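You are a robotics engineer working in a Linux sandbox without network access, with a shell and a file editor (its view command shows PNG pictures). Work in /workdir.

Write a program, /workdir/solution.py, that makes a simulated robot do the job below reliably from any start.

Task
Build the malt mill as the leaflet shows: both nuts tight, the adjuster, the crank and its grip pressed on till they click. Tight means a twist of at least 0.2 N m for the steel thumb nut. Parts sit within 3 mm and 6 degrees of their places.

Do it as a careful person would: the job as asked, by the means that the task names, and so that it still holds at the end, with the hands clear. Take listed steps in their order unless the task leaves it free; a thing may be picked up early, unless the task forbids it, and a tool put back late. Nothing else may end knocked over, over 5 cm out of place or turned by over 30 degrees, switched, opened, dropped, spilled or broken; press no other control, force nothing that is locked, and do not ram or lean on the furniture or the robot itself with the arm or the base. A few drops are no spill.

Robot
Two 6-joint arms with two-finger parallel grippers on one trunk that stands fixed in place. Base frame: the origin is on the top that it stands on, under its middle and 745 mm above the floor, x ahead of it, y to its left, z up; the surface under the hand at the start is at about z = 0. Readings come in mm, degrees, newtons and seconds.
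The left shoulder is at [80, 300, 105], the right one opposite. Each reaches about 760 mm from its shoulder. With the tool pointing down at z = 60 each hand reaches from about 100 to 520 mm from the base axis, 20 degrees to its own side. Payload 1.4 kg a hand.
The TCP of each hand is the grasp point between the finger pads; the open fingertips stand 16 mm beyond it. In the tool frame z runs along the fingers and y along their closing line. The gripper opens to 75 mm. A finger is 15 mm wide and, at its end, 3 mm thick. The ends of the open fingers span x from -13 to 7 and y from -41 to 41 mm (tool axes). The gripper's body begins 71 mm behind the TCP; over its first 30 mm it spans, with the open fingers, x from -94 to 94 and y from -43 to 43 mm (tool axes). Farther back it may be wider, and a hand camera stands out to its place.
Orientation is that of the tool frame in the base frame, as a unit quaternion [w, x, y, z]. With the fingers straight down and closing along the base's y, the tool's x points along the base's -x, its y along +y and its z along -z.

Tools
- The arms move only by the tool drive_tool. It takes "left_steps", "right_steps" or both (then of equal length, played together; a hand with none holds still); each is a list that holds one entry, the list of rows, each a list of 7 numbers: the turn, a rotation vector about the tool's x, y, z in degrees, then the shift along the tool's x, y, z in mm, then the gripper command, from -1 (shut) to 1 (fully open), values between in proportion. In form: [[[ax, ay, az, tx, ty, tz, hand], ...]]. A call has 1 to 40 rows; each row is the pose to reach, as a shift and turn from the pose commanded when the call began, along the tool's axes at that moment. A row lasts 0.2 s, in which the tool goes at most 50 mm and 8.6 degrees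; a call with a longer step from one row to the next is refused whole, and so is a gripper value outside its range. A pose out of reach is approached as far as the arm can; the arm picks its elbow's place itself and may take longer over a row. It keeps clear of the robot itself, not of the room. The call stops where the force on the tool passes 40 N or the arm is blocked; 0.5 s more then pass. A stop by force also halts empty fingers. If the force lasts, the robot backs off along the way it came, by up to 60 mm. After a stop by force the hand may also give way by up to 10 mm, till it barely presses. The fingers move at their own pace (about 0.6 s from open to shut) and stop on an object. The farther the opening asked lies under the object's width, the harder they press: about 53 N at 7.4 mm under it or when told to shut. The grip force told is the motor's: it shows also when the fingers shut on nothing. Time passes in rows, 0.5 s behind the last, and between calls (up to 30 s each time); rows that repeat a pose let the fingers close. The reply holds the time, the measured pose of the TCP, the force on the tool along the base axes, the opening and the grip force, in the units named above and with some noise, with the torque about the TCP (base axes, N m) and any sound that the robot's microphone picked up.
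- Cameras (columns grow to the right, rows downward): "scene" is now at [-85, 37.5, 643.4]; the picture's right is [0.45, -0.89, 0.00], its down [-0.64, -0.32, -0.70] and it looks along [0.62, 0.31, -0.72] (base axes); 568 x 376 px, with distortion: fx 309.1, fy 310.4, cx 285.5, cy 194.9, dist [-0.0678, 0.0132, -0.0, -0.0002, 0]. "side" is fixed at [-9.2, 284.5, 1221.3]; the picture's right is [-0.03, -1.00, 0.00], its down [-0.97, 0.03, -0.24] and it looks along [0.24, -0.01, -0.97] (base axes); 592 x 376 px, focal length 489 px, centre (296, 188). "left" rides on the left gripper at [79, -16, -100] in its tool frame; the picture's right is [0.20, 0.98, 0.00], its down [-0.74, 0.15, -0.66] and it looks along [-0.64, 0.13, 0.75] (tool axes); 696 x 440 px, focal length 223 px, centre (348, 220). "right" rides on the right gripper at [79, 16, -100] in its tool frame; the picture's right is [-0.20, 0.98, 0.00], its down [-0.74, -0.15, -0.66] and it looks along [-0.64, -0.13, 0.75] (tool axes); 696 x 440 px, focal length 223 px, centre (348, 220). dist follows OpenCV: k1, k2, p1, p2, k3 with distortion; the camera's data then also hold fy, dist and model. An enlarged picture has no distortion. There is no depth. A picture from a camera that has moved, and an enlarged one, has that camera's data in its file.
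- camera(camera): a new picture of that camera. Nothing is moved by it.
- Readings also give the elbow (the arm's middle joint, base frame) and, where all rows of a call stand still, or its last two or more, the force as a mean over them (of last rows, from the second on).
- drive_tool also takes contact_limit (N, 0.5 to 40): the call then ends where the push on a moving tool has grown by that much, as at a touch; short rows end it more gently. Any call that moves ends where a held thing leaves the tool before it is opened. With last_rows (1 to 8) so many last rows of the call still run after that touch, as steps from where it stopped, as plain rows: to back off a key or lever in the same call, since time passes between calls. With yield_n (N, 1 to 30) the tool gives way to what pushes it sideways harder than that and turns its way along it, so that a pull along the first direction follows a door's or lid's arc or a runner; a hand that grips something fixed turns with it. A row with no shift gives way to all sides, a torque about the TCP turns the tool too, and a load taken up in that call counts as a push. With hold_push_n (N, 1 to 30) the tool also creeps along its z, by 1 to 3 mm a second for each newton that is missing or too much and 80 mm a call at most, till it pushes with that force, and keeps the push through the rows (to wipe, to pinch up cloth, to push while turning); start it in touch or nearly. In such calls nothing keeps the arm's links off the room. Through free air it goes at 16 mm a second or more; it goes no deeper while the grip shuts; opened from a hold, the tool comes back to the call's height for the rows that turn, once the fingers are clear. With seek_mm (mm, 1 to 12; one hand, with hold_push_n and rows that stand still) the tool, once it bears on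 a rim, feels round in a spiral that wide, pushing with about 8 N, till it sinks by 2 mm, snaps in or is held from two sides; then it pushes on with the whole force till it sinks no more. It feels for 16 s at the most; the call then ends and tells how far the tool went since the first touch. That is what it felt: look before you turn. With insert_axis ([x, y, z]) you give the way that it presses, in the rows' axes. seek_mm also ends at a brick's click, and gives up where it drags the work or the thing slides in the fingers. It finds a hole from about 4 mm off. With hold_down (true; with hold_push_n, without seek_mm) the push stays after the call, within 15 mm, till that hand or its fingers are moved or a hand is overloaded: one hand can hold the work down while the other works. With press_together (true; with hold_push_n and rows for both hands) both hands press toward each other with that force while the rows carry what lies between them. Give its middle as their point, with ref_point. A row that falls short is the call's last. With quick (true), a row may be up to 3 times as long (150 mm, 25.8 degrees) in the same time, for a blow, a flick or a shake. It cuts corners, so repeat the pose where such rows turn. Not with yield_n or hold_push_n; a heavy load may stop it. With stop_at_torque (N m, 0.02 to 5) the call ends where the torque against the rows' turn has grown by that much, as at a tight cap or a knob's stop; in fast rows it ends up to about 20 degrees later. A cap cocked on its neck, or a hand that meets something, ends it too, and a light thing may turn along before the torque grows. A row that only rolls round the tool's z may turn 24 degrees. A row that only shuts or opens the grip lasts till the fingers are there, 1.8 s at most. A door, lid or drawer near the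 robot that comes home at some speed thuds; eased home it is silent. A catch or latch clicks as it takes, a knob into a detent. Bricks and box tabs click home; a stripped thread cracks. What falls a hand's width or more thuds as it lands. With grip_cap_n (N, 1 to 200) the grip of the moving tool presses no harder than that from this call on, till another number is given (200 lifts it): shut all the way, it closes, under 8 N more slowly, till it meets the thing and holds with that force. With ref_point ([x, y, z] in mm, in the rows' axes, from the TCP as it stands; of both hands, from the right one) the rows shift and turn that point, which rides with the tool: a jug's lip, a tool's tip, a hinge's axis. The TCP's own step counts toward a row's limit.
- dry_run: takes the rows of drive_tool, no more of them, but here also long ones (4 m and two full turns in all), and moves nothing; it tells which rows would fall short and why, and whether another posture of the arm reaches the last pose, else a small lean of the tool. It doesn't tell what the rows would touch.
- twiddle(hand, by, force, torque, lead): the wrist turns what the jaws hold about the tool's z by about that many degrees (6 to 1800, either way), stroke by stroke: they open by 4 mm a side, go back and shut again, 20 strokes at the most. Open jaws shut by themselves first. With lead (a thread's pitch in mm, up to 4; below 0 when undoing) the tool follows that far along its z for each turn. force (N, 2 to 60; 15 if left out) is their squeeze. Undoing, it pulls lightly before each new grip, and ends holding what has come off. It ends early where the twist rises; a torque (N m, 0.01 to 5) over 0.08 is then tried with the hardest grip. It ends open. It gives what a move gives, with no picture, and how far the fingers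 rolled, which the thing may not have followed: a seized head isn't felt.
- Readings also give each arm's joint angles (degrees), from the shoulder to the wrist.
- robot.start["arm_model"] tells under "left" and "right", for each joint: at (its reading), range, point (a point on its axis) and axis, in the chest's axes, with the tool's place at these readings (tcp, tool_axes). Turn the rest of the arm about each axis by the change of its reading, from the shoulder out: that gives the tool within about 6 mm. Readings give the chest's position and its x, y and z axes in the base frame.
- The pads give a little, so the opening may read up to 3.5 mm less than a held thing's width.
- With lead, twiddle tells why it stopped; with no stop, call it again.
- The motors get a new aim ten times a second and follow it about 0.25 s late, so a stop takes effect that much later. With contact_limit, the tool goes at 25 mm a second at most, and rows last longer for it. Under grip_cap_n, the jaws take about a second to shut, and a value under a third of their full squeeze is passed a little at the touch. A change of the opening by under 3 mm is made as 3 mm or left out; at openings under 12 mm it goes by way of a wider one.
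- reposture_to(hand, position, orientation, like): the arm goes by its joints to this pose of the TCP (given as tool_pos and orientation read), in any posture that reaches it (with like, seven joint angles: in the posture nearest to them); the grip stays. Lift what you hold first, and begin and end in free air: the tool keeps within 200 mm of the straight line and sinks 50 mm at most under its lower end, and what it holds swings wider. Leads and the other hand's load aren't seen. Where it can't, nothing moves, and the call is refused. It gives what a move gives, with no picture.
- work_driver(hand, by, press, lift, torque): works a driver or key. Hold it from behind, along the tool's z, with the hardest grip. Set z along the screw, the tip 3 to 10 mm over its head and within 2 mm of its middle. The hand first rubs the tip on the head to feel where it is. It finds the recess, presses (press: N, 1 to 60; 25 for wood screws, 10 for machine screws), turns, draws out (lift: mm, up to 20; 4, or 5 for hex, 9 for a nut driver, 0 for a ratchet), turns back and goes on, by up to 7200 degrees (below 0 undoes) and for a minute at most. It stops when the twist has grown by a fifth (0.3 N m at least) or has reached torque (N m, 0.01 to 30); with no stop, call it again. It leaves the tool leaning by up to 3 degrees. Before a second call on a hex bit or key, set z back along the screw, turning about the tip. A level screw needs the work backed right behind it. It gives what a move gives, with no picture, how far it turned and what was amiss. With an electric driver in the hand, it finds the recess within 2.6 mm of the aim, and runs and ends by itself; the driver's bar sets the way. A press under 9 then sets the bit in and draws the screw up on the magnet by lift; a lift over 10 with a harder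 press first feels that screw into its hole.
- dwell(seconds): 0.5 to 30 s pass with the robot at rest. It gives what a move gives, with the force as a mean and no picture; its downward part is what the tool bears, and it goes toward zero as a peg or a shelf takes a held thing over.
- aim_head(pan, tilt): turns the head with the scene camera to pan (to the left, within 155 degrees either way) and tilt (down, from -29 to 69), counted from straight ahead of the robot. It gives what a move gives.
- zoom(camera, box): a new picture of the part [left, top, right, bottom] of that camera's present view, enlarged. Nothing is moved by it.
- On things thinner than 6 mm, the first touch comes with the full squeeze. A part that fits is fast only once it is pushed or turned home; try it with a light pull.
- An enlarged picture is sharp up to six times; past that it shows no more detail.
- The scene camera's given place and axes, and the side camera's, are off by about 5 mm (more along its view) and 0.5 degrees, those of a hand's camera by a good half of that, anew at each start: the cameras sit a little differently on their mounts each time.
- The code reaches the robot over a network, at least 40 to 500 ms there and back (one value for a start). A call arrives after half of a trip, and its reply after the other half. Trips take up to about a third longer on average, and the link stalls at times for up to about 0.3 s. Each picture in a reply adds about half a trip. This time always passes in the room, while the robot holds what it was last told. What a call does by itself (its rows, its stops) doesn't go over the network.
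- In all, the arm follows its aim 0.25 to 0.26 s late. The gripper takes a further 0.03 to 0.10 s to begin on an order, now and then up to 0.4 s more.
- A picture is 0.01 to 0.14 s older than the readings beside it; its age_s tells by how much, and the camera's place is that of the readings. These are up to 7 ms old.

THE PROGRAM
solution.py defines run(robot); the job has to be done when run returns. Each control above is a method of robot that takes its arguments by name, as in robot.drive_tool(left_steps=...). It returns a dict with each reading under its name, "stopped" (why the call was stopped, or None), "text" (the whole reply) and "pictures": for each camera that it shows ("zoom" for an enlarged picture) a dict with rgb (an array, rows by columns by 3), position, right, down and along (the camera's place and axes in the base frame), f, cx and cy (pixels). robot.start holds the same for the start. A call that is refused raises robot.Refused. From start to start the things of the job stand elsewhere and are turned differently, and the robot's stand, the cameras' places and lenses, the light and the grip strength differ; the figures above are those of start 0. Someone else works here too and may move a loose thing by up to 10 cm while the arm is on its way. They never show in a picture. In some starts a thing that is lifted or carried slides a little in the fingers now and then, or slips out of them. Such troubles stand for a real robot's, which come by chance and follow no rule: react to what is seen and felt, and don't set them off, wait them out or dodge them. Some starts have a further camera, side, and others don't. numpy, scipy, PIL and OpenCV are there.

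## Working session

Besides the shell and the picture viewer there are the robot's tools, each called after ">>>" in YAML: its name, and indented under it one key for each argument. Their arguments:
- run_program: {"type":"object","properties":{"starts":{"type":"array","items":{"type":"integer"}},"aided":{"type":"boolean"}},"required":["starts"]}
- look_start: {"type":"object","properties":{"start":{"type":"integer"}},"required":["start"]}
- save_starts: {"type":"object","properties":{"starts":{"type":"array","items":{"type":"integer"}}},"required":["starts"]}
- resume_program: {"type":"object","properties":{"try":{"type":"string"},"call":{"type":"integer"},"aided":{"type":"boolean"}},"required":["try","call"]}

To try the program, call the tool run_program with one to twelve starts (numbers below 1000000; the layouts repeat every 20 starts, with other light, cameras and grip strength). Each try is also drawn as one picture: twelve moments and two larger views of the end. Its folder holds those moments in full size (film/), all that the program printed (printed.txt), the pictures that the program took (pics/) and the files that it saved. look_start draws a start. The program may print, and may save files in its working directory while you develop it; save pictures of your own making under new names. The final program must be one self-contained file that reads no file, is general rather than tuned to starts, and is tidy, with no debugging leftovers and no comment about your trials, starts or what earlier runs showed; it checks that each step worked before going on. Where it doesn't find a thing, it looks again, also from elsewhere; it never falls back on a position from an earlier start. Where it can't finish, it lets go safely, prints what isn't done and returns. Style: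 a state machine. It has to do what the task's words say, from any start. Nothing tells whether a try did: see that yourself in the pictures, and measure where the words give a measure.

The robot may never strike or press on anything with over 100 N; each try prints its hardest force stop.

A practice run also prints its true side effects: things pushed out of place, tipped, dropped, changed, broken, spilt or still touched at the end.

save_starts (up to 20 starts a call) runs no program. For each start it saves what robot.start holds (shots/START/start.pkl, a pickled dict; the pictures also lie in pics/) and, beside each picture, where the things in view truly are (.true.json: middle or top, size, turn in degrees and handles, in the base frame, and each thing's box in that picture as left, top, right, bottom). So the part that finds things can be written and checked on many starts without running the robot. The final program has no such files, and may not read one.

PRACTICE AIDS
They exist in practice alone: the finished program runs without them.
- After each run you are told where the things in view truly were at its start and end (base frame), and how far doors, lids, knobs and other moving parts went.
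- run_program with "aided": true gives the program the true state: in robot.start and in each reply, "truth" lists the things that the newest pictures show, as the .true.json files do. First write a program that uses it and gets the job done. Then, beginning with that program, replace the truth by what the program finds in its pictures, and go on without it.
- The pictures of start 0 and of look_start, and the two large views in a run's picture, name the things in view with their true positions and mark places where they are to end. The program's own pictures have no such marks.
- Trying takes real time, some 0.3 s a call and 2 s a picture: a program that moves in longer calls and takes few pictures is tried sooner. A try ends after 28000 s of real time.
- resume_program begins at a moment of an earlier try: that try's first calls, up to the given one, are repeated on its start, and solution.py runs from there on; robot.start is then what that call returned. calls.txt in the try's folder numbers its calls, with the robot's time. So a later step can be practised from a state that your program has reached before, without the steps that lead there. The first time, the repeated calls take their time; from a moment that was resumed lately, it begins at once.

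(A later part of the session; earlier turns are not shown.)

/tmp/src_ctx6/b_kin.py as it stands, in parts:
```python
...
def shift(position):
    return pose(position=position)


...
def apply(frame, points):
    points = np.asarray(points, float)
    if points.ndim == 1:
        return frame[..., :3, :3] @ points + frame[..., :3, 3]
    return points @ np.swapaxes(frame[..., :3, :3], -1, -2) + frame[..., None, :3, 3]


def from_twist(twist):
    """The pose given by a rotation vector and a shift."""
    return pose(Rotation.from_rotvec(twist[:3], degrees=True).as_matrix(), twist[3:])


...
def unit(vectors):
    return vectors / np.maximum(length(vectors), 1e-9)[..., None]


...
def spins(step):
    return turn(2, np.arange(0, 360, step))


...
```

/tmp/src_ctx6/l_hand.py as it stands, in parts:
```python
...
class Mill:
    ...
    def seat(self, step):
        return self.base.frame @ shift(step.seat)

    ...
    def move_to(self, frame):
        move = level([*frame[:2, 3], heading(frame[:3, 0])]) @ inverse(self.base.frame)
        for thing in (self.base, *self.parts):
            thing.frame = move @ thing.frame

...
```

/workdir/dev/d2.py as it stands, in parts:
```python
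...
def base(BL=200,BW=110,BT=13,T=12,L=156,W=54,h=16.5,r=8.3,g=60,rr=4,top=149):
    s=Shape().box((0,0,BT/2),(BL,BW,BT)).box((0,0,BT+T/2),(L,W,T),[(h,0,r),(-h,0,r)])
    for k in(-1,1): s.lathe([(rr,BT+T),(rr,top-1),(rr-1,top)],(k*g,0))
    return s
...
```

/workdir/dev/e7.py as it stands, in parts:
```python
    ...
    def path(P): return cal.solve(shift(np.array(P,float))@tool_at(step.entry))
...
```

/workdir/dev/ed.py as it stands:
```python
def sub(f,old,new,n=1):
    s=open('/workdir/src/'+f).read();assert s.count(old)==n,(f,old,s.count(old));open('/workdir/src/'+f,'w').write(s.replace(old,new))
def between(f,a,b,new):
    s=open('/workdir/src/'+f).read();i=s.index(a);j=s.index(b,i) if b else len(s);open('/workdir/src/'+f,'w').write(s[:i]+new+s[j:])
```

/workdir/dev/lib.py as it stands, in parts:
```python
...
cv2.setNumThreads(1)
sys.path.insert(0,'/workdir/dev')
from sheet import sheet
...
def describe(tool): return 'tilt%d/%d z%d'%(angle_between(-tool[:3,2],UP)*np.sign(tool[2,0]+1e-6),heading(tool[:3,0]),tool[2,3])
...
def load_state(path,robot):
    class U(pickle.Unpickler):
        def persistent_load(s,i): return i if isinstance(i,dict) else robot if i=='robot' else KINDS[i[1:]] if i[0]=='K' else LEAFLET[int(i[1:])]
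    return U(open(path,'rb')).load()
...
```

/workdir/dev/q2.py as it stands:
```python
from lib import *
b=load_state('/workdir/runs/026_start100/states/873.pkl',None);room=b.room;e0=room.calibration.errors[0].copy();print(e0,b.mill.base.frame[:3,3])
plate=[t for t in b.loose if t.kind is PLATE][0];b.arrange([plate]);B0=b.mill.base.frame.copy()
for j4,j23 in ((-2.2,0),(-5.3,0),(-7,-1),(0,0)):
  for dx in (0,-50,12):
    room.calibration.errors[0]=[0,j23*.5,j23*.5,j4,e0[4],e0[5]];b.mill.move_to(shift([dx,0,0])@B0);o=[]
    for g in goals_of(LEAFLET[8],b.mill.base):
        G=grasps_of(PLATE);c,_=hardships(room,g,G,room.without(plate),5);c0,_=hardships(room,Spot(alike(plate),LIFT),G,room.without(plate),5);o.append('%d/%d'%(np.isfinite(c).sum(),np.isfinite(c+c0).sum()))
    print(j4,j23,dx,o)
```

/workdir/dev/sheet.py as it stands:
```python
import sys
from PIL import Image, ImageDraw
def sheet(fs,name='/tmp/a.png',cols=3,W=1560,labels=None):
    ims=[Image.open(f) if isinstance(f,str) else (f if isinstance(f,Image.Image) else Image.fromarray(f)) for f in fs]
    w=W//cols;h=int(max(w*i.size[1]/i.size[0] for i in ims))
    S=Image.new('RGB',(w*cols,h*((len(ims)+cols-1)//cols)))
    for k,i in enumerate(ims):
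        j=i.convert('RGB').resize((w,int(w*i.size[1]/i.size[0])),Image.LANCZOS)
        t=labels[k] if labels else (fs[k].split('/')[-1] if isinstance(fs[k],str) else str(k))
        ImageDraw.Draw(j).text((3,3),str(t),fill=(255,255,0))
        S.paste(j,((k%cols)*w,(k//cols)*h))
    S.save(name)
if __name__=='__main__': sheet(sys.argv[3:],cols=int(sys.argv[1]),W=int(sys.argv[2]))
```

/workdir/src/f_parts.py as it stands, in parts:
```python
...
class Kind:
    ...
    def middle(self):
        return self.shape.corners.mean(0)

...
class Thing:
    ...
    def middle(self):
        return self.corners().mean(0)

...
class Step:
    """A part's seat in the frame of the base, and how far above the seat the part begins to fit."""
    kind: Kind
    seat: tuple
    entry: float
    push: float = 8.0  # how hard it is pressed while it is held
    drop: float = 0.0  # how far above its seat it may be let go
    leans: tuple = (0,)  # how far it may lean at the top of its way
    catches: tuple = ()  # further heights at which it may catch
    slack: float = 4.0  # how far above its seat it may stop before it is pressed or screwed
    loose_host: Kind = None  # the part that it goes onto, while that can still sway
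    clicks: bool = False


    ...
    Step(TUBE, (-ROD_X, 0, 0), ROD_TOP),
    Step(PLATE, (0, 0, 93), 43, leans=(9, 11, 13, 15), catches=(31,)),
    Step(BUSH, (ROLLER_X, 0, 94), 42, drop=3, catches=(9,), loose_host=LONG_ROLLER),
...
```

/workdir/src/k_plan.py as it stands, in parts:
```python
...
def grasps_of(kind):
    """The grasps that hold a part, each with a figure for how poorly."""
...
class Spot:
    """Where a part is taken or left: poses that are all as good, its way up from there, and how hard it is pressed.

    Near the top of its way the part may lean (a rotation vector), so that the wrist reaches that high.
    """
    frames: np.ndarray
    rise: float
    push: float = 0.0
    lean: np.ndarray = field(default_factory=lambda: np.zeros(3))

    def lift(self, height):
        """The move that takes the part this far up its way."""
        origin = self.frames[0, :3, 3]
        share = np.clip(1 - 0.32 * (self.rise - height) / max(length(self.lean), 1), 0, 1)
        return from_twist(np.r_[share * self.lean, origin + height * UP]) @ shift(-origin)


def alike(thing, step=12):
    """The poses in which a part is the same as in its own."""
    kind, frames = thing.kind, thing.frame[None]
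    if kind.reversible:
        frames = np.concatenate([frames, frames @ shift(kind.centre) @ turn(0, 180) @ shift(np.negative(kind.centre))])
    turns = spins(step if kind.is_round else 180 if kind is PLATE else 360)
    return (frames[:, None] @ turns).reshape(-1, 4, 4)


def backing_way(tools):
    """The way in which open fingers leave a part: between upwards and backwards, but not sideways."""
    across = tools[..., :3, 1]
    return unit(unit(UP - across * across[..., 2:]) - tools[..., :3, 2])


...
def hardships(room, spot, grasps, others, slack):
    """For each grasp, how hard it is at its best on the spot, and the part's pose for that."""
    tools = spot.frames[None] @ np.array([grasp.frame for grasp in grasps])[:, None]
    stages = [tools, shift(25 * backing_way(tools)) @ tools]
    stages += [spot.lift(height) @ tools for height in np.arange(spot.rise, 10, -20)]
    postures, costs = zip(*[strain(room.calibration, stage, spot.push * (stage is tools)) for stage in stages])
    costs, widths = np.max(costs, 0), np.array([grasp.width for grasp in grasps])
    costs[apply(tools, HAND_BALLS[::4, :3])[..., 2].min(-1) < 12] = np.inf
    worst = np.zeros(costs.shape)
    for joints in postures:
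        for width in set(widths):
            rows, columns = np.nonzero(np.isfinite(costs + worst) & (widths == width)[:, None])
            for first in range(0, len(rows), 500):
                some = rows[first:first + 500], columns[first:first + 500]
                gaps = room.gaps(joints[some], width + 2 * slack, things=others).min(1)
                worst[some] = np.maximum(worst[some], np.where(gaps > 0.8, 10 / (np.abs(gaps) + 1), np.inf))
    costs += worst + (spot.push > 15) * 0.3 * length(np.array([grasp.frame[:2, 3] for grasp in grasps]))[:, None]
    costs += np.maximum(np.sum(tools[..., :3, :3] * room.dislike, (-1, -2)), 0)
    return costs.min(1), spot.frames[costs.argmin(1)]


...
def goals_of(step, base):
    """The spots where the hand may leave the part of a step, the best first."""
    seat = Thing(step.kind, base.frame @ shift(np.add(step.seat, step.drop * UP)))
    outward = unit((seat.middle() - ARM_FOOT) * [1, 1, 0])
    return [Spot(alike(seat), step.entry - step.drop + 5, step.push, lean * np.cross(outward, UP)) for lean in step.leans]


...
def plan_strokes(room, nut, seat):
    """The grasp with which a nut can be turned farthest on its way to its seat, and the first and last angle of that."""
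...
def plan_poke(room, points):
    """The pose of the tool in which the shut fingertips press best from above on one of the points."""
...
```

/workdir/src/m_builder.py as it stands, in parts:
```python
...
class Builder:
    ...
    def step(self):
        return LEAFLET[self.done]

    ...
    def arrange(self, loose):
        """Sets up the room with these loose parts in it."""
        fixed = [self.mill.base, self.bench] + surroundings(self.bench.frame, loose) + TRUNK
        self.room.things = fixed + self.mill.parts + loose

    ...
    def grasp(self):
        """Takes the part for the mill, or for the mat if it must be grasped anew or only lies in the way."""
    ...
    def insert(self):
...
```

```bash
cd /workdir; cp -r src /tmp/src_ctx7; cat > /tmp/e1.py <<'EOF'
import sys;sys.path.insert(0,'/workdir/dev')
from ed import *
between('k_plan.py','    Near the top of its way the part may lean','def alike(','''    So that the wrist reaches that high, the part may lean about an axis: a little on the spot, more higher up.
    """
    frames: np.ndarray
    rise: float
    push: float = 0.0
    leans: tuple = (0, 0)
    axis: np.ndarray = field(default_factory=UP.copy)

    def lift(self, height):
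        """The move that takes the part this far up its way."""
        origin, lean = self.frames[0, :3, 3], np.interp(height, (20, 31), self.leans)
        return from_twist(np.r_[lean * self.axis, origin + height * UP]) @ shift(-origin)


''')
sub('k_plan.py','''    tools = spot.frames[None] @ np.array([grasp.frame for grasp in grasps])[:, None]
    stages = [tools, shift(25 * backing_way(tools)) @ tools]
    stages += [spot.lift(height) @ tools for height in np.arange(spot.rise, 10, -20)]
''','''    upright = spot.frames[None] @ np.array([grasp.frame for grasp in grasps])[:, None]
    tools = spot.lift(0) @ upright
    stages = [tools, shift(25 * backing_way(tools)) @ tools]
    stages += [spot.lift(height) @ upright for height in np.linspace(spot.rise, 20, max(round(spot.rise / 18), 1))]
''')
sub('k_plan.py','''    outward = unit((seat.middle() - ARM_FOOT) * [1, 1, 0])
    return [Spot(alike(seat), step.entry - step.drop + 5, step.push, lean * np.cross(outward, UP)) for lean in step.leans]
''','''    across = unit(np.cross(seat.middle() - ARM_FOOT, UP))
    return [Spot(alike(seat), step.entry - step.drop + 5, step.push, leans, across) for leans in step.leans]
''')
sub('f_parts.py','leans: tuple = (0,)  # how far it may lean at the top of its way','leans: tuple = ((0, 0),)  # how far it may lean on its seat and at the top of its way, the best first')
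sub('f_parts.py','leans=(9, 11, 13, 15)','leans=((2, 10), (4.5, 13), (6.3, 16))')
EOF
python /tmp/e1.py; sed -i 's/for j4,j23 in .*/for j4,j23 in ((0,0),(-2.2,0),(-4,0),(-5.3,0),(-5.3,-3),(-5.3,3),(-7,0),(4,0)):/' dev/q2.py; cd dev; time python q2.py
```

```text
[ 0.    0.41 -0.97 -2.15  0.28  1.91] [325.69 319.31  41.6 ]
0 0 0 ['296/198', '404/290', '452/328']
0 0 -50 ['148/72', '302/206', '346/246']
0 0 12 ['302/202', '416/298', '464/338']
-2.2 0 0 ['90/20', '300/204', '380/270']
-2.2 0 -50 ['20/0', '122/54', '246/158']
-2.2 0 12 ['92/20', '318/218', '396/284']
-4 0 0 ['8/0', '138/60', '298/202']
-4 0 -50 ['0/0', '28/0', '98/34']
-4 0 12 ['10/0', '158/74', '314/216']
-5.3 0 0 ['0/0', '58/2', '174/90']
-5.3 0 -50 ['0/0', '0/0', '38/0']
-5.3 0 12 ['0/0', '68/8', '210/122']
-5.3 -3 0 ['0/0', '58/2', '174/90']
-5.3 -3 -50 ['0/0', '0/0', '38/0']
-5.3 -3 12 ['0/0', '68/8', '210/122']
-5.3 3 0 ['0/0', '58/2', '174/90']
-5.3 3 -50 ['0/0', '0/0', '38/0']
-5.3 3 12 ['0/0', '68/8', '210/122']
-7 0 0 ['0/0', '0/0', '58/4']
-7 0 -50 ['0/0', '0/0', '0/0']
-7 0 12 ['0/0', '0/0', '72/10']
4 0 0 ['472/344', '516/382', '544/398']
4 0 -50 ['404/290', '452/328', '476/348']
4 0 12 ['476/346', '524/388', '554/402']
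real	2m39.765s
user	2m34.646s
sys	0m2.566s
```

```bash
cd /workdir/dev; cat > q4.py <<'EOF'
from lib import *
b=load_state('/workdir/runs/026_start100/states/873.pkl',None);room=b.room;e0=room.calibration.errors[0].copy();B0=b.mill.base.frame.copy()
for j4,dx in ((-5.5,0),(-5.5,-50),(4,0)):
    room.calibration.errors[0]=[0,0,0,j4,e0[4],e0[5]];b.mill.parts=[];b.mill.move_to(shift([dx,0,0])@B0);o=[]
    for i,st in enumerate(LEAFLET):
        b.arrange([])
        if i in (2,4,6,7,9,10,11,12,13,14,15):
            g=goals_of(st,b.mill.base)[0];G=grasps_of(st.kind);c,_=hardships(room,g,G,room.things,5);fl=np.array([x.flaw for x in G])
            s='%s %d(%.0f)'%(st.kind.name[:5],np.isfinite(c).sum(),(c+fl).min())
            part=Thing(st.kind,b.mill.seat(st));room.things.append(part)
            try:
                if st.kind is NUT: _,f,l=plan_strokes(room,part,part.frame);s+=' stroke%d'%(f-l)
                elif i>8: t=plan_poke(room,apply(part.frame@spins(60 if part.kind.is_round else 180),part.kind.crown));s+=' '+describe(t).split()[0]
            except Trouble as e: s+=' !'+str(e)
            o.append(s)
        b.mill.parts.append(Thing(st.kind,b.mill.seat(st)))
    print(j4,dx,o,flush=True)
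EOF
time python q4.py
```

```text
-5.5 0 ['long  656(2)', 'ring 108(7)', 'tube 620(3)', 'tube 580(2)', 'bush 12(9) !no way to press on the part', 'bush 9(9) tilt-50/-150', 'nut 252(4) stroke130', 'nut 242(4) stroke125', 'adjus 125(5) tilt-25/180', 'crank 231(2) tilt-34/-170', 'grip 344(2) tilt-60/-130']
-5.5 -50 ['long  603(3)', 'ring 128(7)', 'tube 506(3)', 'tube 432(3)', 'bush 10(9) !no way to press on the part', 'bush 10(9) tilt59/30', 'nut 195(4) stroke120', 'nut 187(4) stroke110', 'adjus 113(5) tilt-29/180', 'crank 133(2) tilt-54/-140', 'grip 252(3) tilt-60/-120']
4 0 ['long  774(2)', 'ring 142(7)', 'tube 738(2)', 'tube 738(2)', 'bush 25(9) !no way to press on the part', 'bush 24(9) tilt-45/-150', 'nut 290(4) stroke235', 'nut 280(4) stroke240', 'adjus 179(5) tilt-19/180', 'crank 254(2) tilt-29/-170', 'grip 398(2) tilt-49/-140']
real	1m50.888s
user	1m49.714s
sys	0m0.691s
```

```bash
cd /workdir/runs; for s in 103 109 113; do echo == $s; grep -E "^(strokes|stroke |nut |DONE 1[12]|TROUBLE)" 026_start$s/log.txt | cut -c1-110 | awk '{printf "%s | ", $0} END {print ""}' | sed 's/stroke //g' | cut -c1-2600; grep -E "^tight" 026_start$s/log.txt | awk '{printf "%.0f:%s ", $2,$3} END {print ""}' | cut -c1-1500; done
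```

```text
== 103
TROUBLE 3 GRASP Trouble('the fingers do not get around the short roller')  @203 | TROUBLE 7 GRASP Trouble('no way to grasp the tube')  @402 | TROUBLE 7 INSPECT Trouble('the tube is gone from its place')  @413 | TROUBLE 7 INSPECT Trouble('the tube is gone from its place')  @492 | strokes -0.00 -145.00 tilt-30/-90 z165 7.41 @726 | nut 0.72 7.41 7.50 #227 @730 | 0 7.50 0.03 [-0.8 -1.4 1.4] [ 0.5 -1.1 0.2] 23.20 10.20 @736 | 1 7.00 0.03 [-1. -1.4 2.9] [ 0.5 -1.2 0.5] 22.70 13.80 @743 | 2 6.49 0.03 [ 0.4 -0.8 1.3] [ 0.4 -1.2 -1.2] 22.90 12.40 @748 | nut 0.72 5.99 6.25 #230 @752 | 3 6.25 -0.01 [-0.9 -0.9 0.9] [ 0.4 -0.7 -1.1] 23.20 9.40 @756 | 4 5.75 0.02 [-0.6 -0.9 1.6] [ 0.6 -0.9 -0.3] 23.20 11.20 @761 | 5 5.24 -0.01 [-0.4 0.7 4.7] [ 0.6 -1.1 -0.2] 23.20 10.40 @766 | nut 0.70 4.74 5.00 #233 @770 | 6 5.00 0.04 [-0.9 0.  2.7] [ 0.6 -1. -0.2] 22.90 15.10 @774 | 7 4.50 0.00 [ 0.6 -0.5 3.6] [ 0.2 -0.3 -0.9] 22.90 11.40 @779 | 8 3.99 0.05 [ 0.9 -0.5 0.8] [-0.2 0.3 -0.8] 23.00 10.00 @785 | nut 0.72 3.49 3.25 #236 @789 | 9 3.25 0.00 [ 0.8 -0.8 1.1] [ 0.5 -0.4 -0.6] 23.20 11.20 @793 | 10 2.75 -0.01 [-0.8 0.5 1.9] [ 0.2 -0.4 -0.9] 23.20 10.50 @798 | 11 2.24 0.02 [-0.9 -0.7 1.3] [ 0.1 -0.7 -1. ] 22.90 14.80 @804 | nut 0.76 1.74 1.75 #239 @808 | 12 1.75 0.03 [-0.3 -0.1 1.7] [ 0.2 -0.3 -0.4] 23.00 10.40 @812 | 13 1.25 0.02 [-0.3 -0.2 2.3] [ 0.2 -0.1 -0.7] 23.00 11.60 @817 | 14 0.74 0.02 [ 1.4 -0.3 2.2] [ 0.2 -0.3 -0.5] 23.20 11.80 @822 | nut 0.69 0.24 0.25 #242 @826 | 15 0.25 0.03 [ 1.5 -1.  0.6] [ 0.7 -1.2 -1.7] 23.00 15.90 @831 | 16 -0.25 0.07 [-0.1 0.2 2.2] [ 0.4 -0.7 -1.9] 23.20 16.10 @836 | 17 -0.76 0.07 [ 0.7 -0.8 0.8] [ 2. -3.3 -2.4] 23.20 11.00 @843 | nut 0.69 -1.26 0.50 #245 @847 | 19 -0.00 0.10 [0.6 0. 2.4] [ 0.9 -1.8 -2.2] 23.20 13.20 @975 | 20 -0.51 0.05 [-1.1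 -0.4 2.3] [ 0.4 -1.1 -1.3] 23.00 16.10 @982 | nut 0.65 -1.01 0.25 #248 @986 | DONE 11 nut -0.15 2029.20 @1056 | strokes -30.00 -170.00 tilt-40/-120 z164 7.68 @1096 | nut 0.62 7.68 7.75 #271 @1100 | 0 7.75 0.01 [-1. -0.6 2. ] [ 0.5 -0.5 -0.1] 22.90 9.20 @1106 | 1 7.26 0.01 [-0.2 -1.4 3.7] [ 0.5 -1.4 0.5] 23.20 12.00 @1113 | 2 6.78 0.01 [0. 1. 3.5] [ 0.3 -1.8 -0.7] 23.00 9.60 @1120 | nut 0.54 6.29 6.50 #274 @1124 | 3 6.50 0.01 [-0.2 -0.9 3.4] [ 0.4 -1.8 -0.9] 23.00 9.80 @1130 | 4 6.01 -0.01 [ 0.1 -0.4 1.9] [ 0.6 -1.7 -0.9] 23.40 12.40 @1137 | 5 5.53 0.01 [-0.3 1.2 3.9] [ 0.1 -2.  0.4] 22.90 13.10 @1144 | nut 0.61 5.04 4.75 #277 @1148 | 6 4.75 0.02 [-0.6 -0.6 2. ] [ 0.6 -2.1 -0.7] 23.20 12.40 @1154 | 7 4.26 0.03 [-0.6 -2.3 2.5] [ 0.9 -3.2 0.3] 23.20 10.30 @1161 | 8 3.78 0.02 [-0.3 0.2 3.3] [ 0.6 -2.6 0.3] 
-3:0.00 -6:0.05 -8:0.06 -10:0.15 -12:0.20 -14:0.19 -15:0.22 -17:0.21 -18:0.24 -19:0.24 -21:0.29 -22:0.29 -23:0.27 -24:0.31 -24:0.37 -25:0.28 -26:0.30 -27:0.36 -28:0.28 -29:0.36 -30:0.38 -30:0.26 -31:0.32 -32:0.32 -33:0.30 -34:0.37 -35:0.24 -36:0.28 -37:0.26 -38:0.19 -40:0.21 -41:0.14 -43:0.13 -45:0.19 -46:0.16 -48:0.13 -50:0.18 -52:0.05 -54:0.23 -55:0.14 -57:0.28 -58:0.29 -59:0.34 -60:0.33 -61:0.36 -61:0.35 -62:0.35 -63:0.31 -63:0.35 -64:0.30 -65:0.32 -66:0.31 -67:0.30 -68:0.32 -68:0.30 -69:0.33 -70:0.21 -71:0.23 -73:0.24 -74:0.19 -76:0.15 -77:0.14 -79:0.16 -81:0.06 -83:0.12 -85:0.13 -87:0.18 -89:0.23 -90:0.25 -91:0.29 -92:0.35 -93:0.36 -94:0.30 -95:0.36 -95:0.33 -96:0.33 -97:0.31 -98:0.30 -98:0.35 -99:0.31 -100:0.26 -101:0.28 -102:0.27 -103:0.23 -105:0.20 -106:0.15 -108:0.18 -110:0.17 -111:0.22 -113:0.12 -115:0.03 -117:0.11 -119:0.17 -121:0.22 -122:0.25 -123:0.35 -124:0.31 -125:0.43 -126:0.30 -127:0.38 -127:0.33 -128:0.39 -129:0.36 -129:0.31 -130:0.33 -131:0.33 -132:0.30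 -133:0.25 -134:0.26 -135:0.30 -136:0.25 -137:0.38 -138:0.21 -139:0.17 -141:0.18 -142:0.18 -144:0.13 -146:0.12 -3:0.07 -5:0.22 -6:0.33 -7:0.28 -8:0.32 -9:0.32 -10:0.31 -11:0.33 -11:0.32 -12:0.36 -13:0.32 -14:0.31 -14:0.33 -15:0.42 -16:0.29 -17:0.29 -18:0.27 -19:0.25 -20:0.25 -21:0.21 -23:0.13 -25:0.20 -26:0.11 -28:0.06 -30:0.10 -33:-0.01 -35:0.11 -37:0.21 -39:0.29 -40:0.35 -40:0.36 -41:0.33 -42:0.39 -43:0.41 -43:0.37 -44:0.36 -45:0.37 -45:0.41 -46:0.36 -47:0.33 -48:0.28 -49:0.28 -50:0.26 -51:0.25 -52:0.28 -53
== 109
TROUBLE 5 INSERT Trouble('the ring does not go in')  @435 | strokes -0.00 -150.00 tilt-19/-88 z166 7.57 @751 | nut 0.52 7.57 7.75 #220 @755 | 0 7.75 0.03 [0.4 0.1 2.4] [ 0.2 1.1 -0.3] 22.90 14.10 @760 | 1 7.23 0.00 [ 0.3 -0.7 2.3] [-0.1 1.4 -1.5] 22.90 11.00 @766 | 2 6.71 -0.01 [-0.6 0.4 2.8] [-0.  1.7 -0.7] 23.00 10.70 @772 | nut 0.55 6.19 6.50 #223 @776 | 3 6.50 0.02 [-0.6 0.4 2.5] [0.3 1.4 0. ] 22.70 14.80 @781 | 4 5.98 0.00 [-0.3 -0.1 1.8] [0.8 0.9 0.4] 22.70 11.30 @788 | 5 5.46 -0.01 [-0.4 -0.4 1.9] [ 0.9 0.4 -0. ] 22.70 15.10 @794 | nut 0.54 4.94 4.50 #226 @798 | 6 4.50 0.03 [ 0.2 -0.2 2.2] [ 0.3 1.8 -0.8] 22.90 11.50 @804 | 7 3.98 0.01 [-0.6 0.  1.9] [0.5 1.2 0. ] 23.00 11.10 @811 | 8 3.46 0.04 [-0.3 -0.1 2. ] [ 0.7 1.1 -0.2] 23.00 10.70 @818 | nut 0.59 2.94 3.50 #229 @822 | 9 3.50 0.02 [ 0.8 -0.7 1.1] [-0.  1.4 -1.6] 23.00 10.10 @827 | 10 2.98 0.04 [-0.2 0.7 3.6] [ 0.3 0.9 -0. ] 22.90 9.90 @833 | 11 2.46 0.04 [-0.4 -0.3 -0.2] [-0.2 1.8 -1.1] 23.00 10.60 @839 | nut 0.60 1.94 1.75 #232 @843 | 12 1.75 0.04 [-0.8 -1.1 1.2] [ 0.2 1. -1.1] 23.00 10.40 @849 | 13 1.23 0.01 [0. 0.1 2. ] [ 0.1 1.3 -0.8] 23.00 10.50 @855 | 14 0.71 0.07 [0.1 0.2 2.6] [ 1.3 -1. -1.2] 22.90 10.10 @861 | nut 0.51 0.19 0.50 #235 @865 | 15 0.50 0.03 [ 0.1 -0.3 2.1] [ 0.3 1.5 -1.8] 23.00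 10.20 @870 | 16 -0.02 0.02 [-1.3 0.8 1.5] [-0.3 2.3 -3. ] 23.00 10.70 @876 | 17 -0.54 0.08 [0.2 0.1 1.4] [ 2. -1.2 -2.5] 22.90 9.60 @883 | nut 0.57 -1.06 0.50 #238 @887 | DONE 11 nut -0.53 2079.70 @949 | strokes -25.00 -175.00 tilt-19/-114 z166 7.63 @990 | nut 0.82 7.63 8.50 #261 @994 | 0 8.50 -0.01 [ 0.4 -0.4 4.1] [ 0.2 -0.1 -0.4] 23.20 14.10 @1000 | 1 7.98 -0.01 [ 0.3 -0.6 2.5] [ 0.2 1. -0.3] 23.50 10.10 @1007 | 2 7.46 0.03 [ 0. -0.1 2.1] [-0.2 0.2 0.2] 23.20 14.50 @1014 | nut 0.80 6.94 7.25 #264 @1018 | 3 7.25 0.07 [-0.1 0.5 3.8] [ 0.2 0.1 -0.2] 23.20 10.70 @1024 | 4 6.73 0.03 [-1. -0.9 2.3] [ 0.3 0.6 -1.1] 23.20 10.30 @1031 | 5 6.21 0.02 [ 0.3 -0.9 4.2] [ 0.5 0.1 -0.3] 23.00 9.40 @1038 | nut 0.81 5.69 5.75 #267 @1042 | 6 5.75 0.03 [-1.2 -0.3 1.6] [ 0.2 0.8 -0.6] 23.00 10.20 @1047 | 7 5.23 0.01 [-0.1 -0.1 0.4] [ 0.2 1.4 -0.1] 22.90 10.60 @1054 | 8 4.71 0.05 [-0.7 -0.2 0.1] [ 0.3 0. -0.2] 22.90 10.40 @1061 | nut 0.83 4.19 4.00 #270 @1065 | 9 4.00 0.02 [-0.5 0.2 1.3] [ 0.3 -0.6 -1. ] 23.00 10.70 @1071 | 10 3.48 0.04 [-0.8 -0.6 1.3] [ 0.4 0. -0.9] 23.00 10.10 @1078 | 11 2.96 -0.05 [0.4 0. 1.2] [ 0.2 -0.8 0.4] 22.90 10.40 @1084 | nut 0.79 2.44 2.25 #273 @1088 | 12 2.25 0.05 [-0.3 -0.1 1.9] [ 0.2 0.5 -0.5] 23.00 10.10 @1093 | 13 1.73 0.06 [0.3 0.3 2. ] [ 0.1 0.5 -1.3] 23.00 10.50 @1100 | 14 1.21 0.0
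-2:0.15 -4:0.14 -6:0.21 -8:0.21 -9:0.21 -10:0.27 -12:0.30 -12:0.24 -14:0.29 -15:0.26 -16:0.32 -17:0.32 -17:0.32 -18:0.41 -19:0.33 -20:0.38 -20:0.37 -21:0.33 -22:0.41 -22:0.43 -23:0.33 -24:0.38 -24:0.35 -25:0.38 -26:0.40 -27:0.40 -27:0.34 -28:0.38 -29:0.30 -30:0.33 -30:0.32 -31:0.32 -32:0.29 -33:0.26 -34:0.25 -35:0.25 -36:0.21 -38:0.21 -39:0.12 -41:0.17 -43:0.08 -45:0.12 -47:0.16 -49:0.20 -50:0.22 -52:0.32 -52:0.36 -53:0.36 -54:0.41 -55:0.39 -55:0.38 -56:0.33 -57:0.46 -28:0.07 -30:0.12 -32:0.11 -34:0.17 -36:0.19 -37:0.26 -39:0.27 -40:0.26 -41:0.27 -42:0.28 -43:0.26 -44:0.33 -45:0.28 -46:0.29 -47:0.36 -47:0.36 -48:0.35 -49:0.36 -50:0.34 -50:0.37 -51:0.36 -52:0.38 -52:0.35 -53:0.38 -54:0.32 -54:0.33 -55:0.42 -56:0.31 -57:0.32 -58:0.34 -58:0.31 -59:0.33 -60:0.31 -61:0.34 -61:0.34 -62:0.28 -63:0.30 -64:0.26 -65:0.26 -66:0.28 -67:0.20 -69:0.23 -70:0.11 -72:0.13 -74:0.09 -76:0.12 -78:0.15 -80:0.14 -82:0.25 -83:0.34 -84:0.36 -84:0.32 -85:0.43 -86:0.40 -87:0.43 -87:0.40 -88:0.36 -89:0.38 -89:0.39 -90:0.47 
== 113
TROUBLE 0 SURVEY Trouble('a short roller is not to be found')  @79 | TROUBLE 0 INSERT Trouble('the bush does not go in')  @218 | TROUBLE 11 GRASP Trouble('the nut is not where it was')  @791 | strokes -350.00 -515.00 tilt-10/-80 z164 7.80 @840 | nut 0.62 7.80 7.50 #238 @844 | 0 7.50 0.06 [-0.9 0.  3.6] [-0.7 -1. -0.4] 23.00 13.50 @849 | 1 6.93 0.04 [0.4 0. 2.9] [-0.8 -0.9 -0.7] 23.00 10.30 @856 | 2 6.35 0.01 [-0.3 -0.8 2.7] [-0.7 -0.9 0.1] 23.40 11.70 @863 | nut 0.56 5.78 5.75 #241 @867 | 3 5.75 0.04 [-0.2 -0.2 3.1] [-0.8 -1.6 -0.8] 22.60 15.50 @873 | 4 5.18 0.01 [-1.5 -0.3 2.1] [-0.7 -1.4 -0.7] 23.00 14.60 @880 | 5 4.60 0.02 [-0.5 -1.9 1.5] [-1.1 -1.3 -0.5] 22.60 15.90 @887 | nut 0.61 4.03 4.00 #244 @891 | 6 4.00 -0.02 [-1.3 0.6 3.6] [-1. -0.5 -0.8] 23.00 12.20 @897 | 7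 3.43 0.03 [0.4 0.6 3.6] [-1.3 0. -1.1] 23.00 9.20 @903 | 8 2.85 0.02 [-0.3 -0.1 1.7] [-0.8 -0.9 -1.1] 23.00 11.90 @909 | nut 0.60 2.28 2.00 #247 @913 | 9 2.00 0.02 [-0.2 -0.6 3.6] [-0.5 -2.1 -1.3] 23.00 8.90 @919 | 10 1.43 0.01 [-0.4 -0.9 4.1] [-0.7 -1.7 -1.2] 23.00 10.50 @926 | 11 0.85 0.03 [ 0.6 -1.1 3.2] [-0.9 -1.6 -0.5] 23.00 11.10 @933 | nut 0.63 0.28 1.00 #250 @937 | 12 1.00 0.04 [-0.5 -0.7 2.5] [-1. -0.5 -0.5] 23.00 9.00 @943 | 13 0.43 0.06 [-1.4 -0.9 1.1] [-0.9 -1. -2.6] 23.00 10.70 @950 | 14 -0.15 0.04 [-1.  0.  0.6] [-1. -1. -2.4] 23.00 10.30 @957 | nut 0.68 -0.72 0.00 #253 @961 | DONE 11 nut -0.65 2146.50 @1004 | TROUBLE 12 GRASP Trouble('the nut is not where it was')  @1014 | strokes -15.00 -180.00 tilt-10/-105 z164 7.56 @1059 | nut 0.77 7.56 8.00 #282 @1063 | 0 8.00 -0.01 [-0.5 -0.6 2. ] [-0.4 -0. -0.6] 22.60 15.00 @1068 | 1 7.43 0.01 [0. 0.6 2.3] [-0.1 0. -0.8] 23.00 12.50 @1075 | 2 6.85 0.02 [-0.5 -0.3 2.4] [-0.2 0.9 0.4] 23.00 10.90 @1082 | nut 0.77 6.28 6.25 #285 @1086 | 3 6.25 0.03 [-1.1 0.5 1.3] [-0.  2. -0.7] 23.00 10.00 @1092 | 4 5.68 0.00 [-0.2 1.1 2.2] [0.3 1.6 0.6] 23.40 12.50 @1099 | 5 5.10 0.01 [-1.3 0.8 2.6] [ 0.4 2. -0.2] 22.60 16.30 @1105 | nut 0.77 4.53 4.75 #288 @1109 | 6 4.75 0.02 [-0.3 0.7 2.5] [-0.3 1.1 -0.6] 23.40 12.60 @1114 | 7 4.18 0.04 [ 0.4 -0.6 3.1] [-0.1 1.4 -0.4] 23.00 9.60 @1120 | 8 3.60 -0.03 [-0.8 -0.2 0.4] [-0.4 0.6 -0.4] 23.00 11.40 @1127 | nut 0.76 3.03 2.75 #291 @1131 | 9 2.75 0.01 [-0.3 -0.3 2.1] [-0.3 0.5 -1.6] 23.00 9.60 @1136 | 10 2.18 -0.01 [-0.4 0.2 1.3] [-0.2 0.4 -0.8] 23.00 11.20 @1143 | 11 1.60 0.05 [-0.4 -0.7 2.6] [-0.3 -0.5 -0.6] 23.00 11.20 @1150 | nut 0.80 1.03 1.25 #294 @1154 | 12 1.25 0.03 [-1.1 0.  1. ] [ 0.3 0.9 -0.2] 23.00 9.60 @1160 | 13 0.68 0.02 [ 0.2 -0.2 3. ] [ 0.3 -0.3 -2.5] 23.00 10.40 @1167 | 14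 0.10 0.10 [-0.7 -
-353:0.12 -355:0.16 -357:0.23 -358:0.23 -359:0.22 -361:0.22 -362:0.23 -363:0.20 -365:0.22 -366:0.18 -368:0.21 -369:0.09 -371:0.15 -373:0.16 -375:0.22 -376:0.24 -378:0.27 -379:0.30 -380:0.32 -380:0.33 -381:0.33 -382:0.31 -383:0.31 -383:0.37 -384:0.40 -385:0.39 -386:0.40 -386:0.39 -387:0.43 -388:0.42 -388:0.40 -389:0.44 -390:0.45 -18:0.10 -20:0.15 -22:0.13 -24:0.10 -26:0.05 -28:0.15 -30:0.19 -31:0.22 -33:0.17 -34:0.22 -36:0.25 -37:0.25 -38:0.29 -39:0.28 -40:0.31 -41:0.20 -43:0.40 -43:0.35 -44:0.37 -45:0.39 -45:0.38 -46:0.35 -47:0.36 -47:0.43 -48:0.39 -49:0.42 -50:0.49 
```

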